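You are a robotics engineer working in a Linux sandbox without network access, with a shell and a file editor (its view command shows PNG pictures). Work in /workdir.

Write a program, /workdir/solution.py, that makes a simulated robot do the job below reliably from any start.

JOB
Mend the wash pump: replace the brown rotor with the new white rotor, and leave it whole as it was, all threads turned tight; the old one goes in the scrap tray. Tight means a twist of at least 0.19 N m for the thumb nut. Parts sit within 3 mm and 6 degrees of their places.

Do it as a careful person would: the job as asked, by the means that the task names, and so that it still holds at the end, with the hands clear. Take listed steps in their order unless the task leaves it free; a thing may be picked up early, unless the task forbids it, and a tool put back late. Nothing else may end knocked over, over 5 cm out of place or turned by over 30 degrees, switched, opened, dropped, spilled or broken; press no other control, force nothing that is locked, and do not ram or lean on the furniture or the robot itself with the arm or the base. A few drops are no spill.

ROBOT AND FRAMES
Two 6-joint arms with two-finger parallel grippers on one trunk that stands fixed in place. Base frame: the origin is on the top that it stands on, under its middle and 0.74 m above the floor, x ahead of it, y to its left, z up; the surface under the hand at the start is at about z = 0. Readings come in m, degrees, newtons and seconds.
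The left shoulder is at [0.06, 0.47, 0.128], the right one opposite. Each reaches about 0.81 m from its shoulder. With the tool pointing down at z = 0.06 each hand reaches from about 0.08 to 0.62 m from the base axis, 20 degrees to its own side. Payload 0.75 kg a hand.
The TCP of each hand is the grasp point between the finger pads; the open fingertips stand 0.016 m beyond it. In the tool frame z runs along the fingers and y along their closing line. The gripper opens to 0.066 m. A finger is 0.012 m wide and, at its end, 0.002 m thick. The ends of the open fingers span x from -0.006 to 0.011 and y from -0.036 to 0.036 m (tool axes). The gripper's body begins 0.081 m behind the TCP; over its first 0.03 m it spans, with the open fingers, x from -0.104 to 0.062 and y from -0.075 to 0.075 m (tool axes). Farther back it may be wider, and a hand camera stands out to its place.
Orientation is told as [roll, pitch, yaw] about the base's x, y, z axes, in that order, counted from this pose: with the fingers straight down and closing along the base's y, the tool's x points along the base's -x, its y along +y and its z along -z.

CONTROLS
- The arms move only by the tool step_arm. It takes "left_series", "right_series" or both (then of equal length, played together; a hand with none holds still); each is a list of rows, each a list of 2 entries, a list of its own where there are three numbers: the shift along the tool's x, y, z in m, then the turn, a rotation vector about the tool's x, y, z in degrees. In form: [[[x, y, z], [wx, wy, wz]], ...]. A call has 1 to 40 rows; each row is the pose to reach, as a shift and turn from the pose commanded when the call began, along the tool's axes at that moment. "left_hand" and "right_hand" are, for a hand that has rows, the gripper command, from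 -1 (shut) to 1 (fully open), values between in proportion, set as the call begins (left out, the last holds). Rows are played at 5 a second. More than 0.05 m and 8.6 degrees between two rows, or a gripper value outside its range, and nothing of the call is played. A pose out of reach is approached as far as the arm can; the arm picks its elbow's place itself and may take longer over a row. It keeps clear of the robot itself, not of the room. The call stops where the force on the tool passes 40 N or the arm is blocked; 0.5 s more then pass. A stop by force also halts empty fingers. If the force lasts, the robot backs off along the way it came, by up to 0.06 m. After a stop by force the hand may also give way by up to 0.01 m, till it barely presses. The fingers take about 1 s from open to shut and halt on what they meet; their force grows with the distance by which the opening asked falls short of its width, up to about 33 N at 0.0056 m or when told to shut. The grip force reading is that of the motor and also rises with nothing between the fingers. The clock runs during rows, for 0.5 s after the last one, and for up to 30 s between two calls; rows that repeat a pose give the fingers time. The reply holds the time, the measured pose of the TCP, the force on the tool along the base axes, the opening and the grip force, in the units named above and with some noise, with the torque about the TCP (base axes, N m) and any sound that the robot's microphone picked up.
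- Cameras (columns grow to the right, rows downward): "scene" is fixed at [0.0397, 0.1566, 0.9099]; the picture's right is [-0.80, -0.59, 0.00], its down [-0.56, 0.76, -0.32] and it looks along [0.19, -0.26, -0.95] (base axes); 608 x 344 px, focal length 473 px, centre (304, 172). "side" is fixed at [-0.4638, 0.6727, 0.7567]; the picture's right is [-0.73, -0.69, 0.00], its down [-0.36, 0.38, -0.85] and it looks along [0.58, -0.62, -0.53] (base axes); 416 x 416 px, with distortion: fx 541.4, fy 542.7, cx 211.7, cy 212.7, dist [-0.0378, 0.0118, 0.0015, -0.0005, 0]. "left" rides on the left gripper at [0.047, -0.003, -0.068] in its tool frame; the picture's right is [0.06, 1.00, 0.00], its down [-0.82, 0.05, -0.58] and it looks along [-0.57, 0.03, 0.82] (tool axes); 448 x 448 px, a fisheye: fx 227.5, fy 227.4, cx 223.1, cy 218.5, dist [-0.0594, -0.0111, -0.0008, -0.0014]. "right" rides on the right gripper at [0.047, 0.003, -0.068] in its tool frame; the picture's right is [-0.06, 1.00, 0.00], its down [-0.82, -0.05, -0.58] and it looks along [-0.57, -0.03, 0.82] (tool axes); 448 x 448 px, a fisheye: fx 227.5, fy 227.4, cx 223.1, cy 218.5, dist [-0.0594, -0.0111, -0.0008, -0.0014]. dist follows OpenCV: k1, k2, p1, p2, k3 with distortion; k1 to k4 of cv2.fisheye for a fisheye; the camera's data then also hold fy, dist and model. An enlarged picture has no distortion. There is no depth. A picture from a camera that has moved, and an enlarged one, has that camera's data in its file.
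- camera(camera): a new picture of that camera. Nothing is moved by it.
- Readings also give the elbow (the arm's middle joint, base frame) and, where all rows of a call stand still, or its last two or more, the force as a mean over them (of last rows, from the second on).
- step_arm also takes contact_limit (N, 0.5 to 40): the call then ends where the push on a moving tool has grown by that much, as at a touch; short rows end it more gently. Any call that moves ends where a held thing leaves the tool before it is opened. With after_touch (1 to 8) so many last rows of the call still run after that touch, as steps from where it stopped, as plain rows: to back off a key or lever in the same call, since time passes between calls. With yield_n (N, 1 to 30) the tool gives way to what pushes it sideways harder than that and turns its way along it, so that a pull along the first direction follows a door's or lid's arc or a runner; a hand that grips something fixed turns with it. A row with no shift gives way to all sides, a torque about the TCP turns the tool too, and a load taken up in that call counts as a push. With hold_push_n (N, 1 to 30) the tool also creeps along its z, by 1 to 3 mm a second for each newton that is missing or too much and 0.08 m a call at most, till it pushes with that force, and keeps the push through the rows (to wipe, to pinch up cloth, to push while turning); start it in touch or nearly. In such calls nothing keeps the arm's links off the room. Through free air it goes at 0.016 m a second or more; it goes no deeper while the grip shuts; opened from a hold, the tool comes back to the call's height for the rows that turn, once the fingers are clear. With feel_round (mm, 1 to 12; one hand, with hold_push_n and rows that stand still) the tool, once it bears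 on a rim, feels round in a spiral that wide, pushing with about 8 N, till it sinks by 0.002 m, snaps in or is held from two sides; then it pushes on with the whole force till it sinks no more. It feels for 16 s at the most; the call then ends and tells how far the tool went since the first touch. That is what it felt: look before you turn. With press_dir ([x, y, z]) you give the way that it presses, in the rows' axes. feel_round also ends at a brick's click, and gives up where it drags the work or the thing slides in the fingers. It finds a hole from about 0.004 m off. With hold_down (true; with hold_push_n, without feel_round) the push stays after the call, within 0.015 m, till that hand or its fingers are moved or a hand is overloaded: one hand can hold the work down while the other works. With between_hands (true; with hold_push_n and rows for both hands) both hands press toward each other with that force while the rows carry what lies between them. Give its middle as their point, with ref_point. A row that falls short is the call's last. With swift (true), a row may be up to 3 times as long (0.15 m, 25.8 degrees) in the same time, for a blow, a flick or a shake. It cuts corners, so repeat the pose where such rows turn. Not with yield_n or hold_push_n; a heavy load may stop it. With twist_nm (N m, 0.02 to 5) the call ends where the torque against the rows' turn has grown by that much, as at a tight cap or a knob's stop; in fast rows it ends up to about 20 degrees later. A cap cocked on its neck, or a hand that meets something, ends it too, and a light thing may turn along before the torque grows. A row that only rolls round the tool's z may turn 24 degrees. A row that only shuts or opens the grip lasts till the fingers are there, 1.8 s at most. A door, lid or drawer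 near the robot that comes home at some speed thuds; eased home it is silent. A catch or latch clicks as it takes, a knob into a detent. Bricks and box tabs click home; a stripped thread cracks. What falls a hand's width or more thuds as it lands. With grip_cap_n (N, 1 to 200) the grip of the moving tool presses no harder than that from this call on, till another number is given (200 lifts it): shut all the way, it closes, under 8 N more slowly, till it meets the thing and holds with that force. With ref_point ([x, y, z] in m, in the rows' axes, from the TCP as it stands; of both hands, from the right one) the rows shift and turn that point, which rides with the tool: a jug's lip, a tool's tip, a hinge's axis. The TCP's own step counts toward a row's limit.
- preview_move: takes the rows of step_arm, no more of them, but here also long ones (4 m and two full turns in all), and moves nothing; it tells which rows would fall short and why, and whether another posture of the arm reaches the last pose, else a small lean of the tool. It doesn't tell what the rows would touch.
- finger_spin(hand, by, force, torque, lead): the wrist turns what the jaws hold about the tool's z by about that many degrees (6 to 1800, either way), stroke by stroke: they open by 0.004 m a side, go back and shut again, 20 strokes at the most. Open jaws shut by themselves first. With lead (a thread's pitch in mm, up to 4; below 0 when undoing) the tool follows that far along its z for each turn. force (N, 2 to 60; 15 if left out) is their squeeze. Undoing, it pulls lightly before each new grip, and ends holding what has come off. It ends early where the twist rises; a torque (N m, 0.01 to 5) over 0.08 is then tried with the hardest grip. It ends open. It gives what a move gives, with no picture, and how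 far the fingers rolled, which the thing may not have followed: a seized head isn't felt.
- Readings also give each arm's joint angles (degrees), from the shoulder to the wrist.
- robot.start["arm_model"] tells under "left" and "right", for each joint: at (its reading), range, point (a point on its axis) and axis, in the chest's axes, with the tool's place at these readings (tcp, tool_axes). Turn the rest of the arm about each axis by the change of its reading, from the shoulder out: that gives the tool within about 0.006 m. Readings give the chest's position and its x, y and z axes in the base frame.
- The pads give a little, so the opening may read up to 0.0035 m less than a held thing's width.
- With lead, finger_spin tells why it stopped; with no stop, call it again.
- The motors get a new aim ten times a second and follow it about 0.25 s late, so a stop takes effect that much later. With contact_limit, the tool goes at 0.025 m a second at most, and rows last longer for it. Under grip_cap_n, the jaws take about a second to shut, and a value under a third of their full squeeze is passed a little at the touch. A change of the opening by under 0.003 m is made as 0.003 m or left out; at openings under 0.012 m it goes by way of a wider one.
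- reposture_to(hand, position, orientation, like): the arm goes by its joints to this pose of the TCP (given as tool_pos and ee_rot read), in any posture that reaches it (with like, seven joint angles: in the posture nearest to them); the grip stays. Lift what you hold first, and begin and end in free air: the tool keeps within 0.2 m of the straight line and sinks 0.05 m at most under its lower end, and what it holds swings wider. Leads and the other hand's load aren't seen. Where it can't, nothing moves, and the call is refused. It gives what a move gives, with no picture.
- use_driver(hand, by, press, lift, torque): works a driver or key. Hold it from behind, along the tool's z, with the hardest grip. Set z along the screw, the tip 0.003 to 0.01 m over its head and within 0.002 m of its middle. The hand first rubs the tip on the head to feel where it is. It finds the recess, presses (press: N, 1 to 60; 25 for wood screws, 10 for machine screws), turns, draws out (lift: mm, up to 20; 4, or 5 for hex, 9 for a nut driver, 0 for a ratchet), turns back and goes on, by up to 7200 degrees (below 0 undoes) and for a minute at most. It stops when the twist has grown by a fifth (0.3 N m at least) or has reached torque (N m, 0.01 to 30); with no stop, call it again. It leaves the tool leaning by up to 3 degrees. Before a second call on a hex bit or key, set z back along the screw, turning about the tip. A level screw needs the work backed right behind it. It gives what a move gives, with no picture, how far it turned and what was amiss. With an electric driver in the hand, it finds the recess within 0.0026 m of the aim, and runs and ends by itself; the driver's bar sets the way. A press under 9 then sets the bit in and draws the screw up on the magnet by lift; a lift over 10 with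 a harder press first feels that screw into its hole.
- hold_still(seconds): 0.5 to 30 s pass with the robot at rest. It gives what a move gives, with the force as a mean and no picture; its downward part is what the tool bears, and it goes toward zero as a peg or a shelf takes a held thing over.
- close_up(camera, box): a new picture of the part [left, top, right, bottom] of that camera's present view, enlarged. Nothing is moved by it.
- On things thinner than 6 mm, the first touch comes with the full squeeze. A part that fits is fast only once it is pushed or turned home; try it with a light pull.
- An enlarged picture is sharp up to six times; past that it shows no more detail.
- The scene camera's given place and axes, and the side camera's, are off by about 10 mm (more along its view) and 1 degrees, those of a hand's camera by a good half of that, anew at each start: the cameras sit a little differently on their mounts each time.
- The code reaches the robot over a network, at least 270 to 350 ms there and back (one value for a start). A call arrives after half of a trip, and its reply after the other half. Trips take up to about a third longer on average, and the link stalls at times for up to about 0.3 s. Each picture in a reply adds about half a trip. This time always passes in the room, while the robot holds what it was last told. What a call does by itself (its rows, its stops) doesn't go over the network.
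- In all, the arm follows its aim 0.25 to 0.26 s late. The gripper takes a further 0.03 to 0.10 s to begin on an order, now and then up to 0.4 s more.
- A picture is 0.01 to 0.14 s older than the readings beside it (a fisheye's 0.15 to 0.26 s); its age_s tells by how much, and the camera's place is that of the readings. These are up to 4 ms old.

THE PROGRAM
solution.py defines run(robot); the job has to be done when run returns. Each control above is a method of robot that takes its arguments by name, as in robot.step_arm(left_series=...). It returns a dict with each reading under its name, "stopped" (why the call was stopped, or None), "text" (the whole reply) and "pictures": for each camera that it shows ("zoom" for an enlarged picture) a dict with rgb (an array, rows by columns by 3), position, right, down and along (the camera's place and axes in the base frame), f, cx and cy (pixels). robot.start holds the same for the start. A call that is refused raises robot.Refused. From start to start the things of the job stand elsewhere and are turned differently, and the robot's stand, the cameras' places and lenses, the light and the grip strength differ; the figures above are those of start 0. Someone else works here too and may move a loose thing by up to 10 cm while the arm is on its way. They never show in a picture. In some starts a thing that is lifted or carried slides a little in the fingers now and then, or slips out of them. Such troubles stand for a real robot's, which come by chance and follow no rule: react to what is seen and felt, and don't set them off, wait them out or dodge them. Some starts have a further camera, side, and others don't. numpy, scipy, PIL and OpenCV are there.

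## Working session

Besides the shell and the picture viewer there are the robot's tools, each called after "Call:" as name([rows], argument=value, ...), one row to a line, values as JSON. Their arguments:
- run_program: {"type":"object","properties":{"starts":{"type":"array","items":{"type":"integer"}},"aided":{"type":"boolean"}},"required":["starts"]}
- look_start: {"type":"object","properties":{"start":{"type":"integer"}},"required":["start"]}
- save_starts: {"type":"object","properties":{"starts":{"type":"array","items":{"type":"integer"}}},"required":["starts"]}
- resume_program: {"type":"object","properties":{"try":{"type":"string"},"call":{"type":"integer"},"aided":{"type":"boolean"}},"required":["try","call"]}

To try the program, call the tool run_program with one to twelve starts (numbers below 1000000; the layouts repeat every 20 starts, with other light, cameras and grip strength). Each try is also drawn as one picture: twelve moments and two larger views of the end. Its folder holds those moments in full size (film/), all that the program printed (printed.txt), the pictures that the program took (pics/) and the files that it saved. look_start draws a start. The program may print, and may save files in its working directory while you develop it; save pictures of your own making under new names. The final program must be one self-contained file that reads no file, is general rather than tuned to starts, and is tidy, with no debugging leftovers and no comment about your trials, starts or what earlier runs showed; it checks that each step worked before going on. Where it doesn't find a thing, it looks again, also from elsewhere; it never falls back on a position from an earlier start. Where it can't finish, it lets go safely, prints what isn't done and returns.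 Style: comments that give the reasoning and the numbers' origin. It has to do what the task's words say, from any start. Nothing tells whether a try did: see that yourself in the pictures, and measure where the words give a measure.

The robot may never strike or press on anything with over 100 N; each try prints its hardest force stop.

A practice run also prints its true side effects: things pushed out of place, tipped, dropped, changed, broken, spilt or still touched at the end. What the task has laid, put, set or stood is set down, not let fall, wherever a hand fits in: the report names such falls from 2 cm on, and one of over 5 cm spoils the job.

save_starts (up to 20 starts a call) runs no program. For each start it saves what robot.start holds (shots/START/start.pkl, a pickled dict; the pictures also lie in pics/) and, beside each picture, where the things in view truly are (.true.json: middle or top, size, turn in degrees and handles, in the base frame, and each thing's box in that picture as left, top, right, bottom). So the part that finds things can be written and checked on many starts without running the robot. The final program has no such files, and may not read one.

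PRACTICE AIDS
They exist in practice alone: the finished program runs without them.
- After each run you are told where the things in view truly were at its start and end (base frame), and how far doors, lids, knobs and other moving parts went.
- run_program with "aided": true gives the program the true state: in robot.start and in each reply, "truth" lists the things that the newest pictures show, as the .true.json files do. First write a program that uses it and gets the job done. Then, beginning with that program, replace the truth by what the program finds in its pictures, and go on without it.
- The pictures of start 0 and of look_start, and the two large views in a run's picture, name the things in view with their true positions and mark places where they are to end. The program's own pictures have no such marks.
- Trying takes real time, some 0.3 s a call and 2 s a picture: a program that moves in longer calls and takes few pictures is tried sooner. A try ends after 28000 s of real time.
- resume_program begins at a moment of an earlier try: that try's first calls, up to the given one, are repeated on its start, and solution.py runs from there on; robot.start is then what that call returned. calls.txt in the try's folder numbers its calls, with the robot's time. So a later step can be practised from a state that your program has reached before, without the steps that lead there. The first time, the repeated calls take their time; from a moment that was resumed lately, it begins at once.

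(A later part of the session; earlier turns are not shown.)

```bash
cd /workdir && cat src/30_parts.py
```

```text
# ---------------------------------------------------------------------------
# The fingers and the pump's parts, as measured from enlarged pictures.
# ---------------------------------------------------------------------------

PAD_MIDDLE = 3.0   # how far the middle of the pads lies from the wrist's axis, along the tool's x


def finger_outline(width):
    """The end of each finger and the two edges that run back from it, in the tool's frame."""
    rows = []
    for side in (-1, 1):
        y = side * width / 2
        rows += [line((-1, y, TIP), (7.3, y, TIP), (0, -side, 0), spacing=0.6),
                 line((-2.2, y + 0.1 * side, TIP - 1), (-9.7, y + 2.13 * side, TIP - 22), (0, -side, 0), spacing=1),
                 line((8.33, y + 2.38 * side, TIP - 1), (12.55, y + 11.35 * side, TIP - 22), (1, 0, 0), spacing=1)]
    return np.vstack(rows)


def behind_fingers(points, width):
    """Which points, in the tool's frame with the eye's place first, the fingers hide."""
    eye, points = points[0], points[1:]
    covered = np.zeros(len(points), bool)
    for z in np.arange(TIP + 0.5, -45, -2.0):
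        back = TIP - z
        x, y, _ = (eye + (points - eye) * ((z - eye[2]) / np.maximum(points[:, 2:] - eye[2], 1e-3))).T
        covered |= ((points[:, 2] > z) & (x > -3 - 0.36 * back) & (x < 9.3 + 0.2 * back)
                    & (np.abs(y) > width / 2 - 0.8 + 0.1 * back) & (np.abs(y) < width / 2 + 3.2 + 0.45 * back))
    return covered


def lowest_tip(tool, width):
    return carry(tool, hand_points(width)[:18])[:, 2].min()


def hand_points(width):
    """Points all over the fingers, the camera and the gripper's body, in the tool's frame."""
    points = []
    for back in np.arange(0, 96, 6):
        inner, outer = width / 2 + 0.1 * back, min(width / 2 + 2.5 + 0.43 * back, 75)
        points += [(x, side * y, TIP - back) for side in (-1, 1) for y in (inner, (inner + outer) / 2, outer)
                   for x in np.linspace(-2 - 0.36 * back, 8.3 + 0.2 * back, 3)]
    points += [(x, y, z) for x in (32, 47, 64) for y in (-15, 0, 15) for z in (-60, -72)]
    points += [(x, y, -81) for x in np.linspace(-104, 62, 15) for y in np.linspace(-75, 75, 13)]
    points += [(x, y, z) for x in np.linspace(-104, 70, 6) for y in np.linspace(-75, 75, 6) for z in (-111, -150)]
    return np.array(points)


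class Thing:
    """Something with known edges and a known bulk, and the pose at which it was last seen."""

    solids = []
    rough = 0.1      # how far its true edges stray from the outline
    lost_at = None   # while its pose is unknown: where it was last

    def __init__(self, name, pose=None):
        self.name, self.pose = name, pose

    def edges(self, eye):
        raise NotImplementedError

    def unhidden(self, rows, eye, beyond=False):
        """The edges that the thing itself does not hide; with beyond, those that do not have it behind them."""
        cores = [(*spine, radius - 0.8, low + 0.8, high - 0.8) for *spine, radius, low, high in self.solids]
        return rows[~hidden(rows[:, :3], eye, cores, beyond)]

    def outline(self, eye):
        return self.unhidden(self.edges(eye), eye)

    def refined(self, picture, view):
        return view

    @property
    def span(self):
        """How far it reaches from its axis."""
        return max(np.hypot(x, y) + radius for x0, y0, x1, y1, radius, _, _ in self.solids for x, y in ((x0, y0), (x1, y1)))

    def skin(self, margin=0.0):
        """Points round the rims of the solids, 64 for each."""
        round_about = circle((0, 0, 0), 1, 1, count=16)[:, :3]
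        return np.vstack([(x, y, z) + (radius + margin) * round_about for x0, y0, x1, y1, radius, low, high in self.solids
                          for x, y in ((x0, y0), (x1, y1)) for z in (low, high)])


class Mast(Thing):
    """The robot's trunk: a round foot, and a pole that leans back by 17 degrees."""

    solids = ([(0, 0, 0, 0, 50, 0, 60), (0, 0, 0, 0, 38, 60, 100)]
              + [(27 - 0.3 * z, 0, 9 - 0.3 * z, 0, 22, z, z + 60) for z in range(100, 700, 60)])


class Leaflet(Thing):
    """An A3 board that leans back by 27 degrees. The origin is in the middle of its foot, x away from the robot."""

    # Only the fixed camera measures it, so these steps stand 15 mm proud of it, except at its foot, where parts may roll.
    solids = [(x, -205, x, 205, 20, 0, min(2 * x + 10, 280)) for x in range(19, 200, 14)]


class Plate(Thing):
    """The fixed plate with its cradle. The origin is on the bench under the rotor, x toward the outlet."""

    solids = [(-66, y, 66, y, 9, 0, 8) for y in np.linspace(-66, 66, 12)] + [(-28, y, 28, y, 9, 0, 26) for y in (-36, 36)]

    def outline(self, eye):
        """The yellow label, the four screws and the black cradle."""
        rows = [line((-73.2, -50, 8), (-73.2, 50, 8), (1, 0, 0), YELLOW, 0.25),
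                line((-61.1, -50, 8), (-61.1, 50, 8), (-1, 0, 0), YELLOW, 0.25)]
        for side in (-1, 1):
            rows.append(line((-72, 50 * side, 8), (-63, 50 * side, 8), (0, -side, 0), YELLOW, 0.25, spacing=1))
            z = 8 if side * eye[1] > 44.6 else 26   # the foot of a wall that faces the eye, else its top
            rows.append(line((-36, 44.6 * side, z), (36, 44.6 * side, z), (0, side, 0), LIGHT, 0.15))
            for end in (-1, 1):
                rows.append(circle((66 * end, 66 * side, 8.5), 4.05, -1, LIGHT, 0.08, 24))
                z = 8 if end * eye[0] > 36.6 else 26
                rows.append(line((36.6 * end, 32 * side, z), (36.6 * end, 44 * side, z), (end, 0, 0), LIGHT, 0.15, spacing=1))
        return np.vstack(rows)


STUDS = (52.0, -52.0)   # their y on the motor


class Motor(Thing):
    """The motor, which lies loose in the cradle with about 0.6 mm of play. Its frame is like the plate's."""

    solids = ([(0, 0, 0, 0, 31, 44, 58), (0, -52, 0, 52, 10, 52, 58), (0, 0, 0, 0, 18.2, 58, 63),
               (-40, -10, -40, 10, 10.5, 12, 42), (-25, -10, -25, 10, 10.5, 12, 42), (-60, -7, -60, 7, 4, 28, 32)]
              + [(0, y, 0, y, 3, 58, 102) for y in STUDS])

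    def edges(self, eye):
        """The red seal, the sides of the red coil, and the studs."""
        rows = [circle((0, 0, 58), 27.63, 1, RED, 0.1, 70), circle((0, 0, 58), 24.97, -1, RED, 0.1, 70)]
        for y in STUDS:
            side = np.sign(y)
            if side * eye[1] < 17:
                rows.append(line((-46, 20.7 * side, 38.6), (-26, 20.7 * side, 38.6), (0, -side, 0), RED, 0.1, spacing=1))
            rows.append(flanks((0, y, 60), (0, y, 90), 2.85, eye, 0, LIGHT, 0.04))
        return np.vstack(rows)


class Part(Thing):
    """A part that comes off. Its frame has the origin in its foot and z up its axis.

    radius and height are those of the round body that the fingers take, waist is
    where their tips go, seat is the foot's height in the pump, and entry tells how
    far above its seat the part first meets what guides it. tints colour its
    solids in turn. It is sought by the first, which is centred at the height heart.
    spare_grips are other ways to take it when it has fallen: a point, the width
    there, and whether the fingers close along the axis instead of across it.
    """

    rests = (0, 90, 180)   # the tilts at which it can lie on a flat top
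    symmetry = 0      # the least spin after which it looks the same; 0 for any
    grip = None       # while it is held: its pose in the tool's frame

    @property
    def girth(self):
        return 2 * self.radius

    @property
    def middle(self):
        return carry(self.pose, (0, 0, self.height / 2))

    @property
    def top(self):
        return np.r_[self.middle[:2], carry(self.pose, self.skin())[:, 2].max()]

    @property
    def stands(self):
        return tilt_of(self.pose) < 10

    @property
    def level(self):
        """Its pose without the few degrees of tilt that a fit leaves on a part that stands."""
        return upright(self.middle - self.height / 2 * UP, yaw_of(self.pose)) if self.stands else self.pose

    @property
    def lean(self):
        """While it is held: the angle between its axis and the fingers."""
        return 180 - tilt_of(self.grip)

    def colours(self, picture):
        return np.max([picture.tint(name) for name in self.tints], 0)

    def lose(self):
        self.lost_at, self.pose = self.middle, None

    def hold(self, lean, spin, point=None, endwise=False):
        """The tool's pose in the part's frame, leaning about the line along which the fingers close.

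        From the side, the tips must pass well beyond the axis, and the pads' middle must lie on it.
        """
        axes = turn([0, 0, spin]) @ turn([0, -lean, 0]) @ FINGERS_DOWN @ turn([0, 0, 90 * endwise])
        sideways = np.sin(np.radians(lean)) ** 2
        return pose(point or (0, 0, self.waist + 3), axes) @ pose((-PAD_MIDDLE * sideways, 0, 3 + 3 * sideways - TIP))

    def landing(self, slant):
        """Its pose on the bench, over the origin, as upright as a hand that slants by so much can hold it."""
        axes = turn(unit(np.cross(UP, self.grip[2, :3])) * max(0.0, self.lean - slant))
        return pose(np.r_[-axes[:2, 2] * self.height / 2, -(self.skin() @ axes[2]).min()], axes)

    def distinct(self, poses, count):
        """The numbers of the first few poses that differ by more than 20 degrees in a way that shows."""
        axes, kept = [0, 2] if self.symmetry == 360 else [2], []
        for number, candidate in enumerate(poses):
            if len(kept) < count and all(np.abs(candidate - poses[k])[:3, axes].max() > 0.35 for k in kept):
                kept.append(number)
        return kept

    def tipped(self, start):
        """A pose tipped about the heart by 20 and 40 degrees, to eight sides."""
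        heart, sides = pose(self.heart * UP), circle((0, 0, 0), 1, 1, count=8)[:, :3]
        return [bridged(start @ heart, np.r_[0, 0, 0, angle * side]) @ inverse(heart) for angle in (20, 40) for side in sides]

    def attitudes(self):
        """Every way it might lie, some 15 degrees apart."""
        spins = range(0, 360, 20) if self.symmetry == 360 else [0]
        return [turn([0, 0, yaw]) @ turn([tilt, 0, 0]) @ turn([0, 0, spin]) for tilt in range(0, 181, 15) for spin in spins
                for yaw in np.linspace(0, 360, max(1, round(24 * np.sin(np.radians(tilt)))), endpoint=False)]


class Nut(Part):
    tints, heart = ["yellow"], 8
    radius, height, waist, seat, entry = 12.2, 14, 5.5, 96, 6
    solids = [(0, 0, 0, 0, 12.2, 4, 14), (0, 0, 0, 0, 7, 0, 4)]
    spare_grips = [((0, 0, 7), 14, True)]
    rough = 0.35

    def edges(self, eye):
        """The knurl and the boss under it against the background, the bore, and from below the boss's rim."""
        rows = [self.unhidden(np.vstack([drum(12.2, 4.3, 13.7, eye, 1, YELLOW, 0.12), drum(7, 0.2, 4, eye, 1, YELLOW, 0.12)]), eye, True)]
        if abs(eye[2] - 7) > 0.3 * length(eye):
            rows.append(circle((0, 0, 14 * (eye[2] > 0)), 3.2, -1, LIGHT, 0.03, 30))
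        if eye[2] < -0.6 * length(eye):
            rows.append(drum(7, 0, 3, eye, 0, LIGHT, 0.03))
        return np.vstack(rows)


class Ring(Part):
    tints, heart = ["blue"], 12.5
    radius, height, waist, seat, entry = 23.0, 25, 14, 58, 20
    solids = [(0, 0, 0, 0, 23, 0, 25)]
    spare_grips = [((0, 0, 12.5), 25, True)]
    symmetry = 60

    def edges(self, eye):
        rows = [drum(22.95, 0.2, 24.5, eye, 1, BLUE, 0.1)]
        if eye[2] > 25:
            rows.append(circle((0, 0, 25), 8.85, -1, BLUE, 0.1, 50, eye, 100))
        elif eye[2] < 0:
            rows.append(circle((0, 0, 0), 19, -1, LIGHT, 0.05, 80, eye, 100))
        return np.vstack(rows)

    def refined(self, picture, view):
        """The spin, from the six dark windows in its wall; they are 19 degrees wide."""
        eye = inverse(view)[:3, 3]
        if length(eye[:2]) < 35:
            return view
        angles = np.degrees(np.arctan2(eye[1], eye[0])) + np.arange(-45, 45.1, 0.5)
        wall = np.array([[turn([0, 0, angle]) @ (23, 0, z) for z in (11, 13.5, 16)] for angle in angles])
        shade = picture.sample(picture.mixes, picture.pixels(carry(view, wall)))[..., LIGHT].mean(1)
        rise = np.gradient(cv2.GaussianBlur(shade, (0, 0), 1.5).ravel())
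        spins = np.arange(-30, 30, 0.5)
        off = (angles - spins[:, None]) % 60 - 30   # from the nearest window's middle
        votes = (np.exp(-(off - 9.5) ** 2 / 2) - np.exp(-(off + 9.5) ** 2 / 2)) @ rise
        return view @ upright((0, 0, 0), spins[np.argmax(votes)])


class Rotor(Part):
    heart, rests = 38, (0, 75, 180)
    radius, height, waist, seat, entry = 17.0, 46, 37, 32, 31
    solids = [(0, 0, 0, 0, 17, 32, 46), (0, 0, 0, 0, 9.5, 0, 28)]
    spare_grips = [((0, 0, 19), 19, False), ((0, 0, 7), 19, False), ((0, 0, 23), 46, True)]

    def __init__(self, name, *tints):
        super().__init__(name)
        self.tints = tints

    def edges(self, eye):
        """The dark stem, the rims of the impeller, which is open at the side, and its eye."""
        inner, mix = (1, LIGHT) if "white" in self.tints else (0, YELLOW)
        rows = [drum(9.5, 0.3, 27.5, eye, -1, LIGHT, 0.08)]
        for z, shows in ((45.8, eye[2] > 46), (32.2, eye[2] < 32)):
            rows.append(circle((0, 0, z), 17, inner, mix, 0.04, 64, -eye if shows else eye, 110 if shows else 60))
        if eye[2] > 46:
            rows.append(circle((0, 0, 45.8), 7.4, -1, LIGHT, 0.08, 44, eye, 120))
        return np.vstack(rows)


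class Housing(Part):
    tints, heart, rests = ["black"], 20, (0, 90, 120)
    radius, height, waist, seat, entry = 14.6, 56, 41, 58, 44
    solids = [(0, 0, 0, 0, 28.75, 0, 32), (0, 0, 0, 0, 14.9, 32, 56), (0, -52, 0, 52, 2, 0, 30),
              (20, -8.7, 52, -8.7, 9, 8, 25)] + [(0, y, 0, y, 8, 0, 32) for y in STUDS]
    spare_grips = [((0, 0, 51), 29.2, False), ((0, 0, 16), 57.5, False)] + [((0, y, 16), 16, False) for y in STUDS]
    symmetry = 360

    def edges(self, eye):
        rows = np.vstack([drum(28.75, 0, 32, eye, -1, LIGHT, 0.04), drum(14.85, 33, 55.5, eye, -1, LIGHT, 0.04),
                          flanks((30, -8.7, 16.5), (52, -8.7, 16.5), 8.9, eye, -1, LIGHT, 0.04)]
                         + [drum(8, 0, 31.8, eye, -1, LIGHT, 0.04, y) for y in STUDS])
        return self.unhidden(rows, eye, beyond=True)   # black on black shows no edge
```

```bash
cd /workdir && cat src/40_arm.py
```

```text
# ---------------------------------------------------------------------------
# The arms.
# ---------------------------------------------------------------------------

class Trouble(Exception):
    """A step has not worked."""


class Slip(Trouble):
    """A part has left the fingers. That comes by chance, so it is no reason to give up."""


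class Link:
    """The robot's calls, with the newest readings kept."""

    def __init__(self, robot):
        self.robot, self.readings = robot, robot.start

    def call(self, name, **arguments):
        try:
            reply = getattr(self.robot, name)(**arguments)
        except self.robot.Refused as refusal:
            raise Trouble(f"the robot has refused a call: {refusal}") from None
        if "left_tool_pos" in reply:
            self.readings = reply
        return reply


class Chain:
    """The arm as its motors report it. The third of the seven joints is a dummy."""

    JOINTS = [0, 1, 3, 4, 5, 6]

    def __init__(self, start, side):
        model, chest = start["arm_model"][side], 1000 * np.array(start["chest position"])
        self.at = np.array(model["at"])[self.JOINTS]
        self.range = np.array(model["range"])[self.JOINTS]
        self.points = 1000 * np.array(model["point"])[self.JOINTS] + chest
        self.axes = unit(np.array(model["axis"])[self.JOINTS])
        self.home = pose(1000 * np.array(model["tcp"]) + chest, turn(turn_vector(np.array(model["tool_axes"]).T)))

    def solve(self, angles):
        """The tool's pose, and its shift and turn per degree of each joint."""
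        link, points, axes = np.eye(4), [], []
        for point, axis, angle in zip(self.points, self.axes, angles - self.at):
            points.append(carry(link, point))
            axes.append(link[:3, :3] @ axis)
            spin = turn(axis * angle)
            link = link @ pose(point - spin @ point, spin)
        tool = link @ self.home
        return tool, np.vstack([np.radians(np.cross(axes, tool[:3, 3] - np.array(points))).T, np.array(axes).T])

    def angles_for(self, target, angles, tool_at=None):
        """Joint angles near the given ones that bring the tool to target, and the miss that is left."""
        for _ in range(30):
            tool, slopes = self.solve(angles)
            miss = gap(target, tool_at(angles) if tool_at else tool)
            if length(miss) < 0.003:
                break
            step = np.linalg.solve(slopes.T @ slopes + 0.002 * np.eye(6), slopes.T @ miss)
            angles = np.clip(angles + step * min(1, 25 / np.abs(step).max()), *self.range.T)
        return angles, length(miss)


# How far each joint's command can change before friction lets it move (degrees).
DEAD_BAND = np.array([0.45, 0.8, -0.85, 0.25, 0.35, 0.4])
# A shake that dies away from twice the dead band leaves each joint in its middle.
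WIGGLE = np.linspace(2.0, 0.55, 22) * (-1) ** np.arange(22)

# What is not known of an arm at first, one standard deviation: six joint offsets,
# the sag at shoulder and elbow, where it stands, how its camera sits about the
# fingertips, and a last trim that holds only near the newest picture.
DOUBTS = np.array([2.5, 0.6, 0.6, 3, 2, 2.5, 0.4, 0.3, 25, 25, 1.5,
                   0.3, 0.3, 0.4, 0.4, 0.4, 0.15, 0.5, 0.5, 0.5, 0.12, 0.12, 0.12])
TRIM = slice(17, 23)


class Arm:
    """One arm. Its poses are true ones, in the frame that the pump's plate fixes.

    The motors' readings are off by millimetres and degrees, but smoothly so. A
    Kalman filter learns the errors from each picture of the plate, and between
    pictures the corrected readings are good to a few tenths of a millimetre.
    """

    def __init__(self, link, side):
        self.link, self.side = link, side
        self.chain = Chain(link.robot.start, side)
        first = link.robot.start["pictures"][side]
        self.grey = bench_grey(first["rgb"])
        self.lens = Picture(first, self.grey)
        self.told_mount = inverse(self.reported()) @ self.lens.told
        self.finger_mount = self.told_mount
        self.errors, self.covariance = np.zeros(len(DOUBTS)), np.diag(DOUBTS ** 2)
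        self.aim = self.reported()   # the commanded pose, from which rows are counted
        self.droop = np.zeros(6)     # what to add to the joints' command so that they arrive
        self.drag = []               # the wrist's torque readings after turning freely: its own friction
        self.held, self.held_width = None, 0.0
        self.learnt = False

    # --- readings ---

    def reading(self, name):
        return self.link.readings[f"{self.side}_{name}"]

    def reported(self):
        axes = Rotation.from_euler("xyz", self.reading("ee_rot"), degrees=True).as_matrix()
        return pose(1000 * np.array(self.reading("tool_pos")), axes @ FINGERS_DOWN)

    def angles(self, reported=None):
        rounded = np.array(self.reading("joint angles"))[Chain.JOINTS]
        return self.chain.angles_for(self.reported() if reported is None else reported, rounded)[0]

    @property
    def width(self):
        return 1000 * self.reading("width")

    @property
    def has_lost(self):
        return self.held is not None and self.width < self.held_width - 7

    @property
    def tool(self):
        return self.tool_at(self.angles())

    @property
    def shoulder(self):
        return self.chain.points[1] + self.errors[8:11]

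    # --- the true arm ---

    def tool_at(self, angles, errors=None):
        errors = self.errors if errors is None else errors
        levers = self.chain.solve(angles)[1][2, 1:3] / 6   # about 1 at the usual reach
        tool = self.chain.solve(angles + errors[:6] + np.r_[0, errors[6:8] * levers, 0, 0, 0])[0]
        return bridged(shifted(tool, errors[8:11]), errors[TRIM])

    def mount(self, errors=None):
        """The camera's pose in the tool's frame."""
        errors = self.errors if errors is None else errors
        return pose((0, 0, TIP)) @ nudge(errors[11:17]) @ pose((0, 0, -TIP)) @ self.finger_mount

    def outward(self, place):
        """The bearing of a place from the shoulder: at that yaw the wrist is in the middle of its range."""
        return np.degrees(np.arctan2(place[1] - self.shoulder[1], place[0] - self.shoulder[0]))

    def wound(self, tool):
        """A tool's yaw, counted so that it never jumps within the wrist's range."""
        middle = self.outward(tool[:3, 3])
        return (yaw_of(swing(tool[:3, 2], -UP) @ tool[:3, :3]) - middle + 180) % 360 - 180 + middle

    def angles_for(self, target):
        """Joint angles for a true pose."""
        swung = self.outward(target[:3, 3]) - self.outward(self.chain.home[:3, 3])
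        seed = self.chain.at.copy()
        seed[0] += swung / self.chain.axes[0, 2]
        seed[5] += (self.wound(target) - yaw_of(self.chain.home) - swung) / np.sign(self.chain.axes[5, 2])
        angles, miss = self.chain.angles_for(target, seed, self.tool_at)
        if miss > 0.1:
            raise Trouble(f"a place is out of the {self.side} arm's reach")
        return angles

    def reaches(self, target):
        """Whether a pose can be taken with elbow and wrist well bent and every joint off its stops.

        By the arm's model the wrist lies 200 behind the TCP and gets 606 from the shoulder at most.
        """
        wrist = length(carry(target, (0, 0, -200)) - self.shoulder)
        if not 220 < wrist < 592 or abs(self.wound(target) - self.outward(target[:3, 3])) > 158:
            return False
        try:
            angles = self.angles_for(target)
        except Trouble:
            return False
        return angles[4] > 15 and np.abs(angles[:, None] - self.chain.range).min() > 6

    def learn(self, picture, plate, fit):
        """Update the errors from a fit of the plate, whose pose is known."""
        self.errors[TRIM] = 0
        self.covariance[TRIM, :] = self.covariance[:, TRIM] = 0
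        self.covariance[TRIM, TRIM] = np.diag(DOUBTS[TRIM] ** 2)

        def miss(errors):
            camera = self.tool_at(picture.angles, errors) @ self.mount(errors)
            return six_of(inverse(fit.view) @ inverse(camera) @ plate.pose)

        noise = 2 * fit.covariance + np.diag([0.05, 0.05, 0.1, 0.03, 0.03, 0.03]) ** 2
        errors = self.errors
        for _ in range(3):
            now = miss(errors)
            slopes = np.stack([(miss(errors + 0.01 * e) - now) / 0.01 for e in np.eye(len(errors))], 1)
            gain = self.covariance @ slopes.T @ np.linalg.inv(slopes @ self.covariance @ slopes.T + noise)
            errors = self.errors - gain @ (now + slopes @ (self.errors - errors))
        self.errors, self.covariance = errors, self.covariance - gain @ slopes @ self.covariance
        self.learnt = True

    # --- the hand's camera ---

    def picture(self, points=None):
        """The whole fisheye view, or an enlargement that just holds the points."""
        if points is None:
            data = self.link.call("camera", camera=self.side)["pictures"][self.side]
            self.grey = bench_grey(data["rgb"])
        else:
            box = self.box_for(carry(inverse(self.tool @ self.mount()), points))
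            data = self.link.call("close_up", camera=self.side, box=box)["pictures"]["zoom"]
        picture = Picture(data, self.grey)
        picture.angles = self.angles(picture.told @ inverse(self.told_mount))
        picture.pose, picture.hand = self.tool_at(picture.angles) @ self.mount(), (self.mount(), self.width)
        return picture

    def box_for(self, points):
        """The fisheye box whose undistorted enlargement spans points in the camera's frame."""
        flat = np.clip(points[:, :2] / np.maximum(points[:, 2:], 1), -1.45, 1.45)
        middle, half = (flat.max(0) + flat.min(0)) / 2, max(np.ptp(flat, axis=0).max() / 2, 0.16)
        wanted = np.clip([middle - half, middle + half], -1.45, 1.45)
        box = self.lens.pixels(np.c_[wanted, [1, 1]])
        for _ in range(15):
            rim = np.stack(np.meshgrid(*np.linspace(*box, 5).T), -1).reshape(-1, 2)
            rays = self.lens.rays(rim)
            flat = rays[:, :2] / rays[:, 2:]
            spanned = np.array([flat.min(0), flat.max(0)])
            box += 0.5 * self.lens.focal * (np.arctan(wanted) - np.arctan(spanned))
        box[1] = np.maximum(box[1], box[0] + 20)
        return [int(v) for v in np.clip(np.rint(box), 0, self.lens.size).ravel()]

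    # --- moves ---

    def send(self, rows, **options):
        """Play rows of shift and turn, 5 a second. Tells why the call was stopped, if it was."""
        series = [[(row[:3] / 1000).tolist(), row[3:].tolist()] for row in rows]
        reply = self.link.call("step_arm", **{f"{self.side}_series": series}, **options)
        self.aim = self.aim @ nudge(rows[-1])
        if reply["stopped"]:
            self.aim = self.reported()
        elif "out of reach" in reply["text"]:   # then the robot's command has stayed behind as well
            self.aim = self.chain.solve(self.angles() + self.droop)[0]
        if self.held:
            self.held.pose = self.tool @ self.held.grip
        return reply["stopped"]

    def play(self, commands, **options):
        stopped = self.send([six_of(inverse(self.aim) @ command) for command in commands], **options)
        if self.has_lost:
            raise Slip(f"the {self.held.name} has slipped out of the fingers")
        if stopped:
            raise Trouble(f"the {self.side} arm was stopped: {stopped}")

    def between(self, start, end, share):
        """A pose on the straight way; yaw and lean are blended apart, so that the wrist stays in its range."""
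        leans = np.array([turn_vector(swing(-UP, tool[:3, 2])) for tool in (start, end)])
        weights = np.array([1 - share, share])
        level = pointing_down(weights @ [start[:3, 3], end[:3, 3]], weights @ [self.wound(start), self.wound(end)])
        return bridged(level, np.r_[0, 0, 0, weights @ leans])

    def move(self, *targets, speed=130.0, spin=38.0):
        """Go through true poses in straight lines, to within the friction's few millimetres."""
        commands, last = [], self.aim
        for target in targets:
            end = self.chain.solve(self.angles_for(target) + self.droop)[0]
            tenths = [self.between(last, end, share) for share in np.linspace(0, 1, 11)]
            seconds = 10 * max(max(length(step[:3]) / speed, length(step[3:]) / spin) for step in map(gap, tenths[1:], tenths))
            count = int(5 * seconds) + 1
            commands += [self.between(last, end, share) for share in np.arange(1, count + 1) / count] + [end]
            last = end
        for first in range(0, len(commands), 20):   # 20 rows turn by less than half a turn
            self.play(commands[first:first + 20])
        if length(gap(last, self.reported())[:3]) > 40:
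            raise Trouble(f"the {self.side} arm has not got where it was sent")

    def shake_to(self, target, strength=1.0):
        """Go to a near pose with a dying shake, which undoes the joints' friction."""
        angles = self.angles_for(target)
        start = self.chain.angles_for(self.aim, self.angles())[0]
        end = angles + self.droop
        shares = np.minimum(1, np.arange(1, len(WIGGLE) + 2) / 8)
        commands = [self.chain.solve(start + share * (end - start) + strength * shake * DEAD_BAND)[0]
                    for share, shake in zip(shares, np.r_[WIGGLE, 0])]
        self.play(commands)
        return angles - self.angles()

    def glide(self, target, speed=20.0):
        """A short straight move with the friction made up for: good to about a millimetre sideways."""
        angles = self.angles_for(target)
        start, end = self.chain.angles_for(self.aim, self.angles())[0], angles + self.droop
        way = length(self.chain.solve(end)[0][:3, 3] - self.aim[:3, 3])
        count = int(np.clip(2 * np.ceil(2.5 * way / speed), 4, 38))
        lead = 0.45 * np.abs(DEAD_BAND) * np.clip((end - start) / 0.15, -1, 1)
        path = [start + (end - start) * (k + 1) / count + lead + 0.7 * (-1) ** k * DEAD_BAND for k in range(count)]
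        self.play([self.chain.solve(joints)[0] for joints in path + [end]])

    def settle(self, target, within=0.8, height=2.0, point=(0, 0, TIP), tries=7):
        """Bring a point of the tool to its place in free air; tells the sideways miss."""
        if length(gap(target, self.tool)) > 15:
            self.move(target)
        for attempt in range(tries):
            self.droop += (0.7 if attempt == 0 else 0.45) * self.shake_to(target)
            miss = carry(target, point) - carry(self.tool, point)
            if length(miss[:2]) < within * (1 + 0.1 * attempt) and abs(miss[2]) < height * (1 + 0.1 * attempt):
                break
        return length(miss[:2])

    def jaws(self, width):
        """The argument that sets the opening; 0 shuts the fingers on what they meet, with about 33 N."""
        return {f"{self.side}_hand": float(np.clip(width / 33 - 1, -1, 1))}

    def fingers(self, width):
        if width == 0 or abs(width - self.width) > 3:
            self.send(np.zeros((6, 6)), **self.jaws(width))

    def roll(self, by, pace, width=None, rise=0.0, **options):
        """Turn the wrist alone, counterclockwise from above, by pace degrees a row; first set the fingers if asked."""
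        shares = np.linspace(0, 1, int(np.ceil(abs(by) / pace)) + 1)[1:]
        if width is not None:
            shares, options = np.r_[np.zeros(4), shares], {**options, **self.jaws(width)}
        return self.send([share * np.array([0, 0, -rise, 0, 0, -by]) for share in shares], **options)
```

```bash
cd /workdir && cat src/50_bench.py src/60_job.py
```

```text
# ---------------------------------------------------------------------------
# What stands where on the bench.
# ---------------------------------------------------------------------------

CELL = 4.0
CORNER = np.array([-200.0, -560.0])
GRID = np.dstack([*np.meshgrid(CORNER[0] + CELL * np.arange(230), CORNER[1] + CELL * np.arange(281), indexing="ij"),
                  np.zeros((230, 281))])


def disc(radius):
    size = int(np.ceil(radius / CELL))
    return (np.hypot(*np.mgrid[-size:size + 1, -size:size + 1]) <= radius / CELL).astype(np.uint8)


def mean_within(image, radius):
    return cv2.filter2D(image, -1, disc(radius) / np.float32(disc(radius).sum()))


def plan_of(picture, tint, height):
    """Where a colour lies, as a plan of the bench, for things at a height or a plan of heights."""
    values, seen = picture.read(picture.tint(tint), GRID + np.multiply.outer(height, UP))
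    return values * seen


def find_pump(picture):
    """The plate's pose from its colours alone: the red coil with the long yellow label beside it."""
    marks = [("yellow", [(-67, y, 8) for y in np.arange(-46, 47, 4.0)], 1),
             ("yellow", [(-67, y, 8) for y in (-66, -60, 60, 66)] + [(-86, y, 0) for y in (-40, -20, 0, 20, 40)], -1),
             ("red", [(x, y, 42) for x in (-48, -42, -36) for y in (-18, -9, 0, 9, 18)], 1),
             ("red", [(x, y, 42) for x in (-58, -42) for y in (-27, 27)] + [(-62, 0, 42)], -1)]
    places = GRID[mean_within(plan_of(picture, "red", 42), 12) > 0.35] * (1, 1, 0)
    tints = {name: picture.tint(name) for name in ("yellow", "red")}
    yaws = np.arange(-180, 180, 3.0)
    if not len(places):
        return None
    places = places[np.argsort(np.hypot(places[:, 0] - 250, places[:, 1]))[:1500]]
    scores = np.ones((len(yaws), len(places)))
    for row, yaw in zip(scores, yaws):
        for name, points, sign in marks:
            values, seen = picture.read(tints[name], places[:, None] + (np.array(points) + (42, 0, 0)) @ turn([0, 0, yaw]).T)
            row *= (values * seen).mean(1) if sign > 0 else 1 - (values * seen).mean(1)
    if scores.max() < 0.25:
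        return None
    first = np.unravel_index(np.argmax(scores), scores.shape)
    turned = (yaws - yaws[first[0]] + 180) % 360 - 180
    good = (scores > 0.85 * scores.max()) & (np.abs(turned)[:, None] < 15) & (np.linalg.norm(places - places[first[1]], axis=1) < 15)
    rows, columns = np.nonzero(good)
    return upright(places[columns].mean(0), yaws[first[0]] + turned[rows].mean()) @ pose((42, 0, 0))


def find_tray(picture):
    """The middle of the tray's floor: the tray is the one large yellow thing, 150 x 110 mm."""
    yellow = cv2.morphologyEx((plan_of(picture, "yellow", 25) > 0.5).astype(np.uint8), cv2.MORPH_CLOSE, disc(10))
    for contour in cv2.findContours(yellow, cv2.RETR_EXTERNAL, cv2.CHAIN_APPROX_SIMPLE)[0]:
        (column, row), sides, _ = cv2.minAreaRect(contour)
        if np.abs(CELL * (np.sort(sides) + 1) - (110, 150)).max() < 25 and cv2.contourArea(contour) > 0.6 * np.prod(sides):
            return np.r_[CORNER + CELL * np.array([row, column]), 4.0]
    return None


def find_leaflet(picture):
    """The leaflet's pose, from the bright paper along its foot and its sides. It faces the robot."""
    slope = np.array([np.sin(np.radians(27)), 0, np.cos(np.radians(27))])
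    rim = np.array([(0, y, 0) for y in np.arange(-200, 201, 20)]
                   + [up * slope + (0, y, 0) for up in np.arange(15, 200, 30) for y in (-210, 210)])
    inward = np.array([slope if point[2] == 0 else (0, -np.sign(point[1]), 0) for point in rim])
    light = np.log(cv2.GaussianBlur(picture.mixes[..., LIGHT], (0, 0), 1.0) + 0.05)
    places = GRID[115:205, 80:222].reshape(-1, 3)
    best, most = None, 0.3
    for yaw in np.arange(-30, 30.1, 1.5):
        (paper, seen), (bench, _) = (picture.read(light, places[:, None] + (rim + step * inward) @ turn([0, 0, yaw]).T)
                                     for step in (6, -6))
        scores = np.where(seen, np.clip((paper - bench) / 0.2, -1, 1), 0).mean(1)
        if scores.max() > most:
            best, most = upright(places[np.argmax(scores)], yaw), scores.max()
    return best


def spots_like(picture, part, tops):
    """Places where a patch of a part's colour and size lies on the bench or the pump, the likeliest first."""
    heights, radius = tops + part.heart, part.solids[0][4]
    plan = plan_of(picture, part.tints[0], heights)
    inner = mean_within(cv2.morphologyEx(plan, cv2.MORPH_CLOSE, disc(radius / 2)), 0.8 * radius)
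    ring = np.rint(circle((0, 0, 0), (part.span + 14) / CELL, 1, count=12)[:, :2]).astype(int)
    ground = np.max([plan_of(picture, "grey", heights), plan_of(picture, "yellow", heights), tops > 0], 0)
    ground = mean_within(ground * (1 - plan), 5)
    scores = cv2.GaussianBlur(inner * np.mean([np.roll(ground, step, (0, 1)) for step in ring], 0) ** 2, (0, 0), 1.0)
    peaks = (scores == cv2.dilate(scores, disc(2 * radius))) & (scores > 0.08) & (inner > 0.2)
    spots = GRID[peaks] + np.outer(heights[peaks], UP)
    far = 0 if part.lost_at is None else np.linalg.norm((spots - part.lost_at)[:, :2], axis=1)
    return spots[np.argsort(-scores[peaks] / (1 + (far / 200) ** 2))]   # what falls bounces 150 mm at times


def likely_poses(picture, part, spot, supports):
    """The few distinct poses whose silhouettes best cover a part's colours in an enlarged picture.

    The part is tried in every attitude, along the ray to the spot, resting at each height of supports.
    """
    size, reach = picture.size // 4, 14
    colours = np.dstack([cv2.resize(picture.tint(name), size, interpolation=cv2.INTER_AREA) for name in part.tints])
    clear = picture.clear(picture.rays(4 * np.dstack(np.meshgrid(*map(np.arange, size))) + 1.5))
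    target = np.pad((2 * colours - 1) * clear[..., None], [(reach, reach)] * 2 + [(0, 0)])
    inks = np.resize(np.eye(len(part.tints)), (len(part.solids), len(part.tints))).tolist()
    skin, eye, camera = part.skin() - part.heart * UP, picture.pose[:3, 3], inverse(picture.pose)
    trials = []
    for axes in part.attitudes():
        for height in supports - (skin @ axes[2]).min():
            trial = camera @ pose(eye + (spot - eye) * (height - eye[2]) / (spot - eye)[2], axes)
            rims, shape = carry(trial, skin).reshape(len(inks), -1, 3), np.zeros_like(colours)
            for k in np.argsort(-np.linalg.norm(rims.mean(1), axis=1)):   # the nearest solid is drawn last
                cv2.fillConvexPoly(shape, cv2.convexHull(np.int32(4 * (picture.pixels(rims[k]) - 1.5))), inks[k], shift=4)
            _, score, _, shift = cv2.minMaxLoc(cv2.matchTemplate(target, shape, cv2.TM_CCORR))
            trials.append((score, trial, 4.0 * (np.array(shift) - reach)))
    poses = []
    for _, trial, shift in sorted(trials, key=lambda trial: -trial[0]):
        place = length(trial[:3, 3]) * picture.rays(picture.pixels(trial[:3, 3]) + shift)
        poses.append(picture.pose @ pose(place, trial[:3, :3]) @ pose(-part.heart * UP))
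    # Silhouettes say little about tilt, so the best of each way to rest on a flat top are always given.
    groups = [poses] + [[guess for guess in poses if abs(tilt_of(guess) - tilt) < 1] for tilt in part.rests]
    return [guesses[k] for guesses in groups for k in part.distinct(guesses, 5)]


class Bench:
    """The things whose shapes are known, and a map of whatever else is in the way."""

    def __init__(self, things):
        self.things = things
        self.bare, self.clutter = np.zeros((2, *GRID.shape[:2]), bool)
        self.heights = np.zeros(GRID.shape[:2])

    def known(self, ignore=()):
        return [thing for thing in self.things if thing.pose is not None and thing not in ignore]

    def hides(self, points, eye, ignore=(), margin=1.0):
        covered = np.zeros(len(points), bool)
        for thing in self.known(ignore):
            local = carry(inverse(thing.pose), np.vstack([eye, points]))
            solids = [(*spine, radius + margin, low, high) for *spine, radius, low, high in thing.solids]
            covered |= hidden(local[1:], local[0], solids)
        return covered

    def tops(self, ignore):
        """A plan of the heights of the things on which a part could come to lie."""
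        tops = np.zeros(GRID.shape[:2], np.float32)
        for thing in self.known(ignore):
            near = np.linalg.norm(GRID - thing.pose[:3, 3] * (1, 1, 0), axis=-1) < thing.span
            for height in range(6, 120, 4):
                inside = distances(carry(inverse(thing.pose), GRID[near] + height * UP), thing.solids) < 0
                tops[near] = np.maximum(tops[near], inside * (height + 2))
        return tops

    def survey(self, picture):
        """Map what a wide picture shows within some 50 degrees of straight down."""
        eye = picture.pose[:3, 3]
        slope = np.abs(cv2.GaussianBlur(picture.mixes[..., LIGHT], (0, 0), 0.8) - cv2.GaussianBlur(picture.mixes[..., LIGHT], (0, 0), 2.5))
        plain, seen = picture.read(picture.tint("grey") * (slope < 0.06), GRID)
        seen &= np.linalg.norm(GRID - eye, axis=-1) < 1.6 * eye[2]
        shown = ~self.hides(GRID[seen], eye, margin=5)
        self.bare[seen], self.clutter[seen] = shown & (plain[seen] > 0.5), shown & (plain[seen] <= 0.5)
        # The tray and the block, the only other things about, are 30 mm high.
        self.heights = 30.0 * cv2.morphologyEx(self.clutter.astype(np.uint8), cv2.MORPH_OPEN, np.ones((2, 2), np.uint8))

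    def room(self, arm, tool, width, ignore=(), load=None):
        """The least gap between a hand, with the points of its load, and everything else."""
        local = hand_points(width)
        points, pads = carry(tool, local), np.where(local[:, 2] < -55, 8.0, 0.0)
        wrist = carry(tool, (0, 0, -170))
        forearm = np.linspace(wrist, np.r_[arm.shoulder[:2], wrist[2]], 40)[:24]
        points, pads = np.vstack([points, forearm]), np.r_[pads, np.full(len(forearm), 55.0)]
        if load is not None:
            points, pads = np.vstack([points, carry(tool, load)]), np.r_[pads, np.zeros(len(load))]
        cells = np.clip(np.rint((points[:, :2] - CORNER) / CELL).astype(int), 0, np.array(GRID.shape[:2]) - 1)
        gaps = points[:, 2] - self.heights[cells[:, 0], cells[:, 1]]
        for thing in self.known(ignore):
            near = np.linalg.norm(points[:, :2] - thing.pose[:2, 3], axis=1) < thing.span + 80
            if near.any():
                gaps[near] = np.minimum(gaps[near], distances(carry(inverse(thing.pose), points[near]), thing.solids))
        return (gaps - pads).min()

    def free_places(self, part, near, margin):
        """Places of bare bench with a margin round a part, the nearest first. The map's clutter includes shadows."""
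        taken = cv2.morphologyEx((~self.bare).astype(np.uint8), cv2.MORPH_OPEN, np.ones((2, 2), np.uint8))
        places = GRID[::4, ::4][CELL * cv2.distanceTransform(1 - taken, cv2.DIST_L2, 3)[::4, ::4] > part.span + 0.4 * margin]
        for thing in self.known([part]):
            places = places[distances(carry(inverse(thing.pose), places + 5 * UP), thing.solids) > part.span + margin]
        return places[np.argsort(np.linalg.norm(places[:, :2] - near[:2], axis=1))]


# ---------------------------------------------------------------------------
# Looking and moving about.
# ---------------------------------------------------------------------------

SPINS = [0] + [sign * spin for spin in range(15, 181, 15) for sign in (1, -1)][:-1]
LEANS = (0, 12, 24, -12, 35, -24)
SLANT = 47   # any farther from upright, and the hand's camera or body meets the bench
ROOM = 4.0   # the gap that is enough for a careful move; a quick one keeps four times that


def raised(tool, by):
    return shifted(tool, by * UP)


def box_about(place, half):
    return np.asarray(place) + half * np.array([[x, y, 0] for x in (-1, 1) for y in (-1, 1)])


class Crew:
    """Both arms and what they know of the bench. One arm works while the other waits at its side."""

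    def __init__(self, robot):
        self.link = Link(robot)
        self.left, self.right = Arm(self.link, "left"), Arm(self.link, "right")
        self.plate, self.motor = Plate("plate"), Motor("motor")
        self.mast, self.leaflet = Mast("mast", np.eye(4)), Leaflet("leaflet")
        self.bench = Bench([self.plate, self.motor, self.mast, self.leaflet])
        self.working = None

    # --- moving ---

    def room(self, arm, tool, width=None, ignore=(), loaded=True):
        load = carry(arm.held.grip, arm.held.skin()) if arm.held and loaded else None
        room = self.bench.room(arm, tool, width or arm.width, [arm.held, *ignore], load)
        if any(thing.pose is None and thing.lost_at is not None for thing in self.bench.things):   # it may stand on any low thing
            room = min(room, self.bench.room(arm, raised(tool, -60), width or arm.width, [arm.held, self.mast, self.leaflet], load))
        return room

    def choose(self, arm, tools, width=None, ignore=(), lift=0.0, enough=ROOM):
        """The first of some poses that is in reach and has room, or else the roomiest; and its room.

        With lift, the pose must be in reach that much higher too, and have room to back out and to go on rising.
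        """
        best, most = None, -np.inf
        for tool in tools:
            room, ways_out = np.inf, [raised(tool, up) for up in (lift / 2, lift, lift + 70)] + [tool @ pose((0, 0, -back)) for back in (25, 70)]
            for tried in [tool] + (ways_out if lift else []):
                room = min(room, self.room(arm, tried, width, ignore, loaded=False))
                if room <= most + 0.5:
                    break
            else:
                if arm.reaches(tool) and (not lift or arm.reaches(raised(tool, lift))):
                    best, most = tool, room
                    if room >= enough:
                        break
        return best, most

    def tightest(self, arm, route):
        """The least room along a route. Going straight up or down, as onto a part, is not judged."""
        least = np.inf
        for start, end in zip(route, route[1:]):
            way, turned = gap(end, start)[:3], abs(arm.wound(end) - arm.wound(start))
            if length(way[:2]) > 2 or turned > 2 or length(start[:3, 2] - end[:3, 2]) > 0.05:
                shares = np.linspace(0, 1, 2 + int(max(length(way) / 12, turned / 8)))
                least = min(least, *(self.room(arm, arm.between(start, end, share)) for share in shares))
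        return least

    def way_up(self, arm, tool, height, nearer, unwound):
        """A route from a pose up to a height and nearer the shoulder. Under the mast, it goes sideways first."""
        def above(height, nearer=0, unwound=False):
            place = np.r_[tool[:2, 3], max(height, tool[2, 3])]
            axes = swing(-UP, tool[:3, 2]) @ pointing_down(place, arm.outward(place))[:3, :3] if unwound else tool[:3, :3]
            inward = unit((arm.shoulder - place) * (1, 1, 0))
            return next(filter(arm.reaches, (pose(place + step * inward, axes) for step in range(nearer, 300, 20))), None)

        middles = [[above(min(height, 130)), above(height)]]   # at 130 the fingertips are over the studs
        middles += [[above(low), above(low, nearer)] for low in (130, 0) if nearer]
        top = above(height, nearer, unwound)
        routes = [[corner for corner in (tool, *middle, top) if corner is not None] for middle in middles]
        return max(routes, key=partial(self.tightest, arm)) if nearer else routes[0]

    def travel(self, arm, target):
        """Go up, across and down, no higher than needed. Round the mast, go nearer the shoulder with the wrist unwound."""
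        start, best, most = arm.tool, None, -np.inf
        wanted = min(4 * ROOM, max(ROOM, min(self.room(arm, raised(tool, 60)) for tool in (start, target)) - 2))
        for detour, extra in product(((0, False), (0, True), (60, True), (140, True)), (0, 25, 50, 80, 120, 170)):
            out, back = (self.way_up(arm, tool, max(start[2, 3], target[2, 3]) + extra, *detour) for tool in (start, target))
            room = self.tightest(arm, out + back[::-1])
            if room > most + 1:
                best, most = out + back[::-1], room
            if room >= wanted:
                break
        if most < -ROOM:
            raise Trouble(f"the {arm.side} arm has no clear way")
        corners = [start]
        for tool, after in zip(best[1:], best[2:]):
            if length(gap(tool, corners[-1])) + length(gap(after, tool)) > length(gap(after, corners[-1])) + 1:
                corners.append(tool)
        arm.move(*corners[1:], target)

    def rest_pose(self, arm):
        return pointing_down((arm.shoulder[0] + 240, arm.shoulder[1], 240))

    def use(self, arm):
        if self.working not in (None, arm):
            self.travel(self.working, self.rest_pose(self.working))
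        self.working = arm
        if not arm.learnt:
            self.calibrate(arm)
        return arm

    def look_at(self, arm, place, height=150.0, aside=35.0, spin=0):
        """Bring the camera over a place: a little short of it, so that the sides of things show too."""
        def tools(distance):
            for lean in LEANS:
                for offset in SPINS[:13] if lean else SPINS:
                    ahead = turn([0, 0, arm.outward(place) + spin + offset])
                    axes = ahead @ turn([0, -lean, 0]) @ FINGERS_DOWN
                    eye = place + ahead @ turn([0, -lean, 0]) @ (-aside, 0, distance)
                    yield pose(eye - axes @ arm.mount()[:3, 3], axes)

        for extra in (0, 35, 70, 110):
            tool, room = self.choose(arm, tools(height + extra), enough=4 * ROOM)
            if room >= 0:
                break
        else:
            raise Trouble(f"the {arm.side} hand cannot get over a place to look at it")
        if not arm.held:
            arm.fingers(66)
        self.travel(arm, tool)

    # --- looking ---

    def fit(self, arm, picture, thing, guess, slack, reach=0, depths=(0,)):
        """Fit a thing's outline, less what the fingers and the other things hide of it."""
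        def outline(view):
            eye = inverse(view)[:3, 3]
            rows = thing.outline(eye)
            rows = rows[~behind_fingers(carry(arm.mount() @ view, np.vstack([eye, rows[:, :3]])), arm.width)]
            in_room = carry(guess, np.vstack([eye, rows[:, :3]]))
            return rows[~self.bench.hides(in_room[1:], in_room[0], [thing, self.plate], 0.5)]

        fit = best_fit(picture, outline, inverse(picture.pose) @ guess, slack, reach, depths, thing.rough)
        fit.pose = picture.pose @ thing.refined(picture, fit.view)
        return fit

    def sight(self, arm, thing, slack, reach=25, depths=(0,), least=0.5):
        """Look closely at a thing where it should be, and note where it is. Tells whether it is there."""
        picture = arm.picture(carry(thing.pose, thing.skin(5)))
        fit = self.fit(arm, picture, thing, thing.pose, slack, reach, depths)
        if fit.share < least or fit.count < 15:
            return False
        thing.pose = fit.pose
        return True

    def see_plate(self, arm, guess=None):
        """Correct the arm's idea of its pose by the plate. Tells whether the plate was seen well."""
        guess = self.plate.pose if guess is None else guess
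        picture = arm.picture(carry(guess, box_about((0, 0, 8), 78)))
        fit = self.fit(arm, picture, self.plate, guess, [15, 15, 15, 4, 4, 4], 60, (0, -10, 10, -20, 20))
        if fit.share < 0.6 or fit.count < 50:
            return False
        arm.learn(picture, self.plate, fit)
        return True

    def see_pump(self, arm):
        self.see_plate(arm)
        self.sight(arm, self.motor, [0.7, 0.7, 0.1, 0.05, 0.05, 0.8], 0)

    def survey(self, arm):
        picture = arm.picture()
        self.bench.survey(picture)
        return picture

    def scene_picture(self):
        data = self.link.call("camera", camera="scene")["pictures"]["scene"]
        picture = Picture(data, bench_grey(data["rgb"]))
        if self.leaflet.pose is None:
            self.leaflet.pose = find_leaflet(picture)
        return picture

    def nearer_arm(self, place):
        return min((self.left, self.right), key=lambda arm: length(arm.shoulder - place))

    def overlook(self, arm, place):
        """A wide picture from on high, taken as near a place as the arm gets with ease."""
        away = (place - arm.shoulder) * (1, 1, 0)
        self.look_at(arm, arm.shoulder * (1, 1, 0) + unit(away) * np.clip(length(away), 220, 510), 330, 0)
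        return self.survey(arm)

    def wide_pictures(self):
        """Ever more views of the bench: the working hand's, the fixed camera's, then both hands' from on high."""
        if self.working:
            yield self.survey(self.working)
            self.travel(self.working, self.rest_pose(self.working))
        yield self.scene_picture()
        for place in np.array([(250, 200, 0), (250, -200, 0), (280, 20, 0), (80, 230, 0), (80, -230, 0), (350, 400, 0)]):
            arm = self.nearer_arm(place)
            if self.plate.pose is not None:
                self.use(arm)
            elif self.working:
                self.travel(self.working, self.rest_pose(self.working))
            self.working = arm
            yield self.overlook(arm, place)

    def set_up(self):
        """Move the arms out of the fixed camera's view and find the pump, which fixes the frame."""
        for arm in (self.left, self.right):
            arm.fingers(66)
            arm.move(shifted(self.rest_pose(arm), max(0.0, arm.tool[2, 3] - 240) * UP), self.rest_pose(arm))
        for picture in self.wide_pictures():
            self.plate.pose = self.motor.pose = find_pump(picture)
            if self.plate.pose is not None:
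                return
        raise Trouble("the pump is nowhere to be seen")

    def calibrate(self, arm):
        """Find where the camera sits on the hand, then learn the arm's errors from views of the plate."""
        for turned in (0, 60, -60, 120):
            self.travel(arm, self.rest_pose(arm) @ upright((0, 0, 0), turned))
            picture = arm.picture(carry(arm.tool, [(x, y, TIP - 5) for x in (-15, 20) for y in (-50, 50)]))
            fit = best_fit(picture, lambda view: finger_outline(arm.width), inverse(arm.told_mount),
                           [8, 8, 8, 0.5, 0.5, 0.5], 60, (0, -8, 8, -16, 16))
            if fit.share > 0.75:
                arm.finger_mount = inverse(fit.view)
                break
        else:
            raise Trouble(f"the {arm.side} camera does not show the fingers")
        views = 0
        for height, aside, spin in ((290, 40, 0), (230, 110, 0), (240, 10, 70), (240, 10, -70), (300, 80, 40), (200, 40, 0)):
            if views < 4:
                self.look_at(arm, self.plate.pose[:3, 3], height, aside, spin)
                views += self.see_plate(arm, None if arm.learnt else find_pump(arm.picture()))
                if arm.learnt:
                    self.survey(arm)
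        if views < 2:
            raise Trouble(f"the {arm.side} camera does not show the pump's plate")
        self.mast.pose = pose(np.mean([each.errors[8:11] for each in (self.left, self.right) if each.learnt], axis=0))
```

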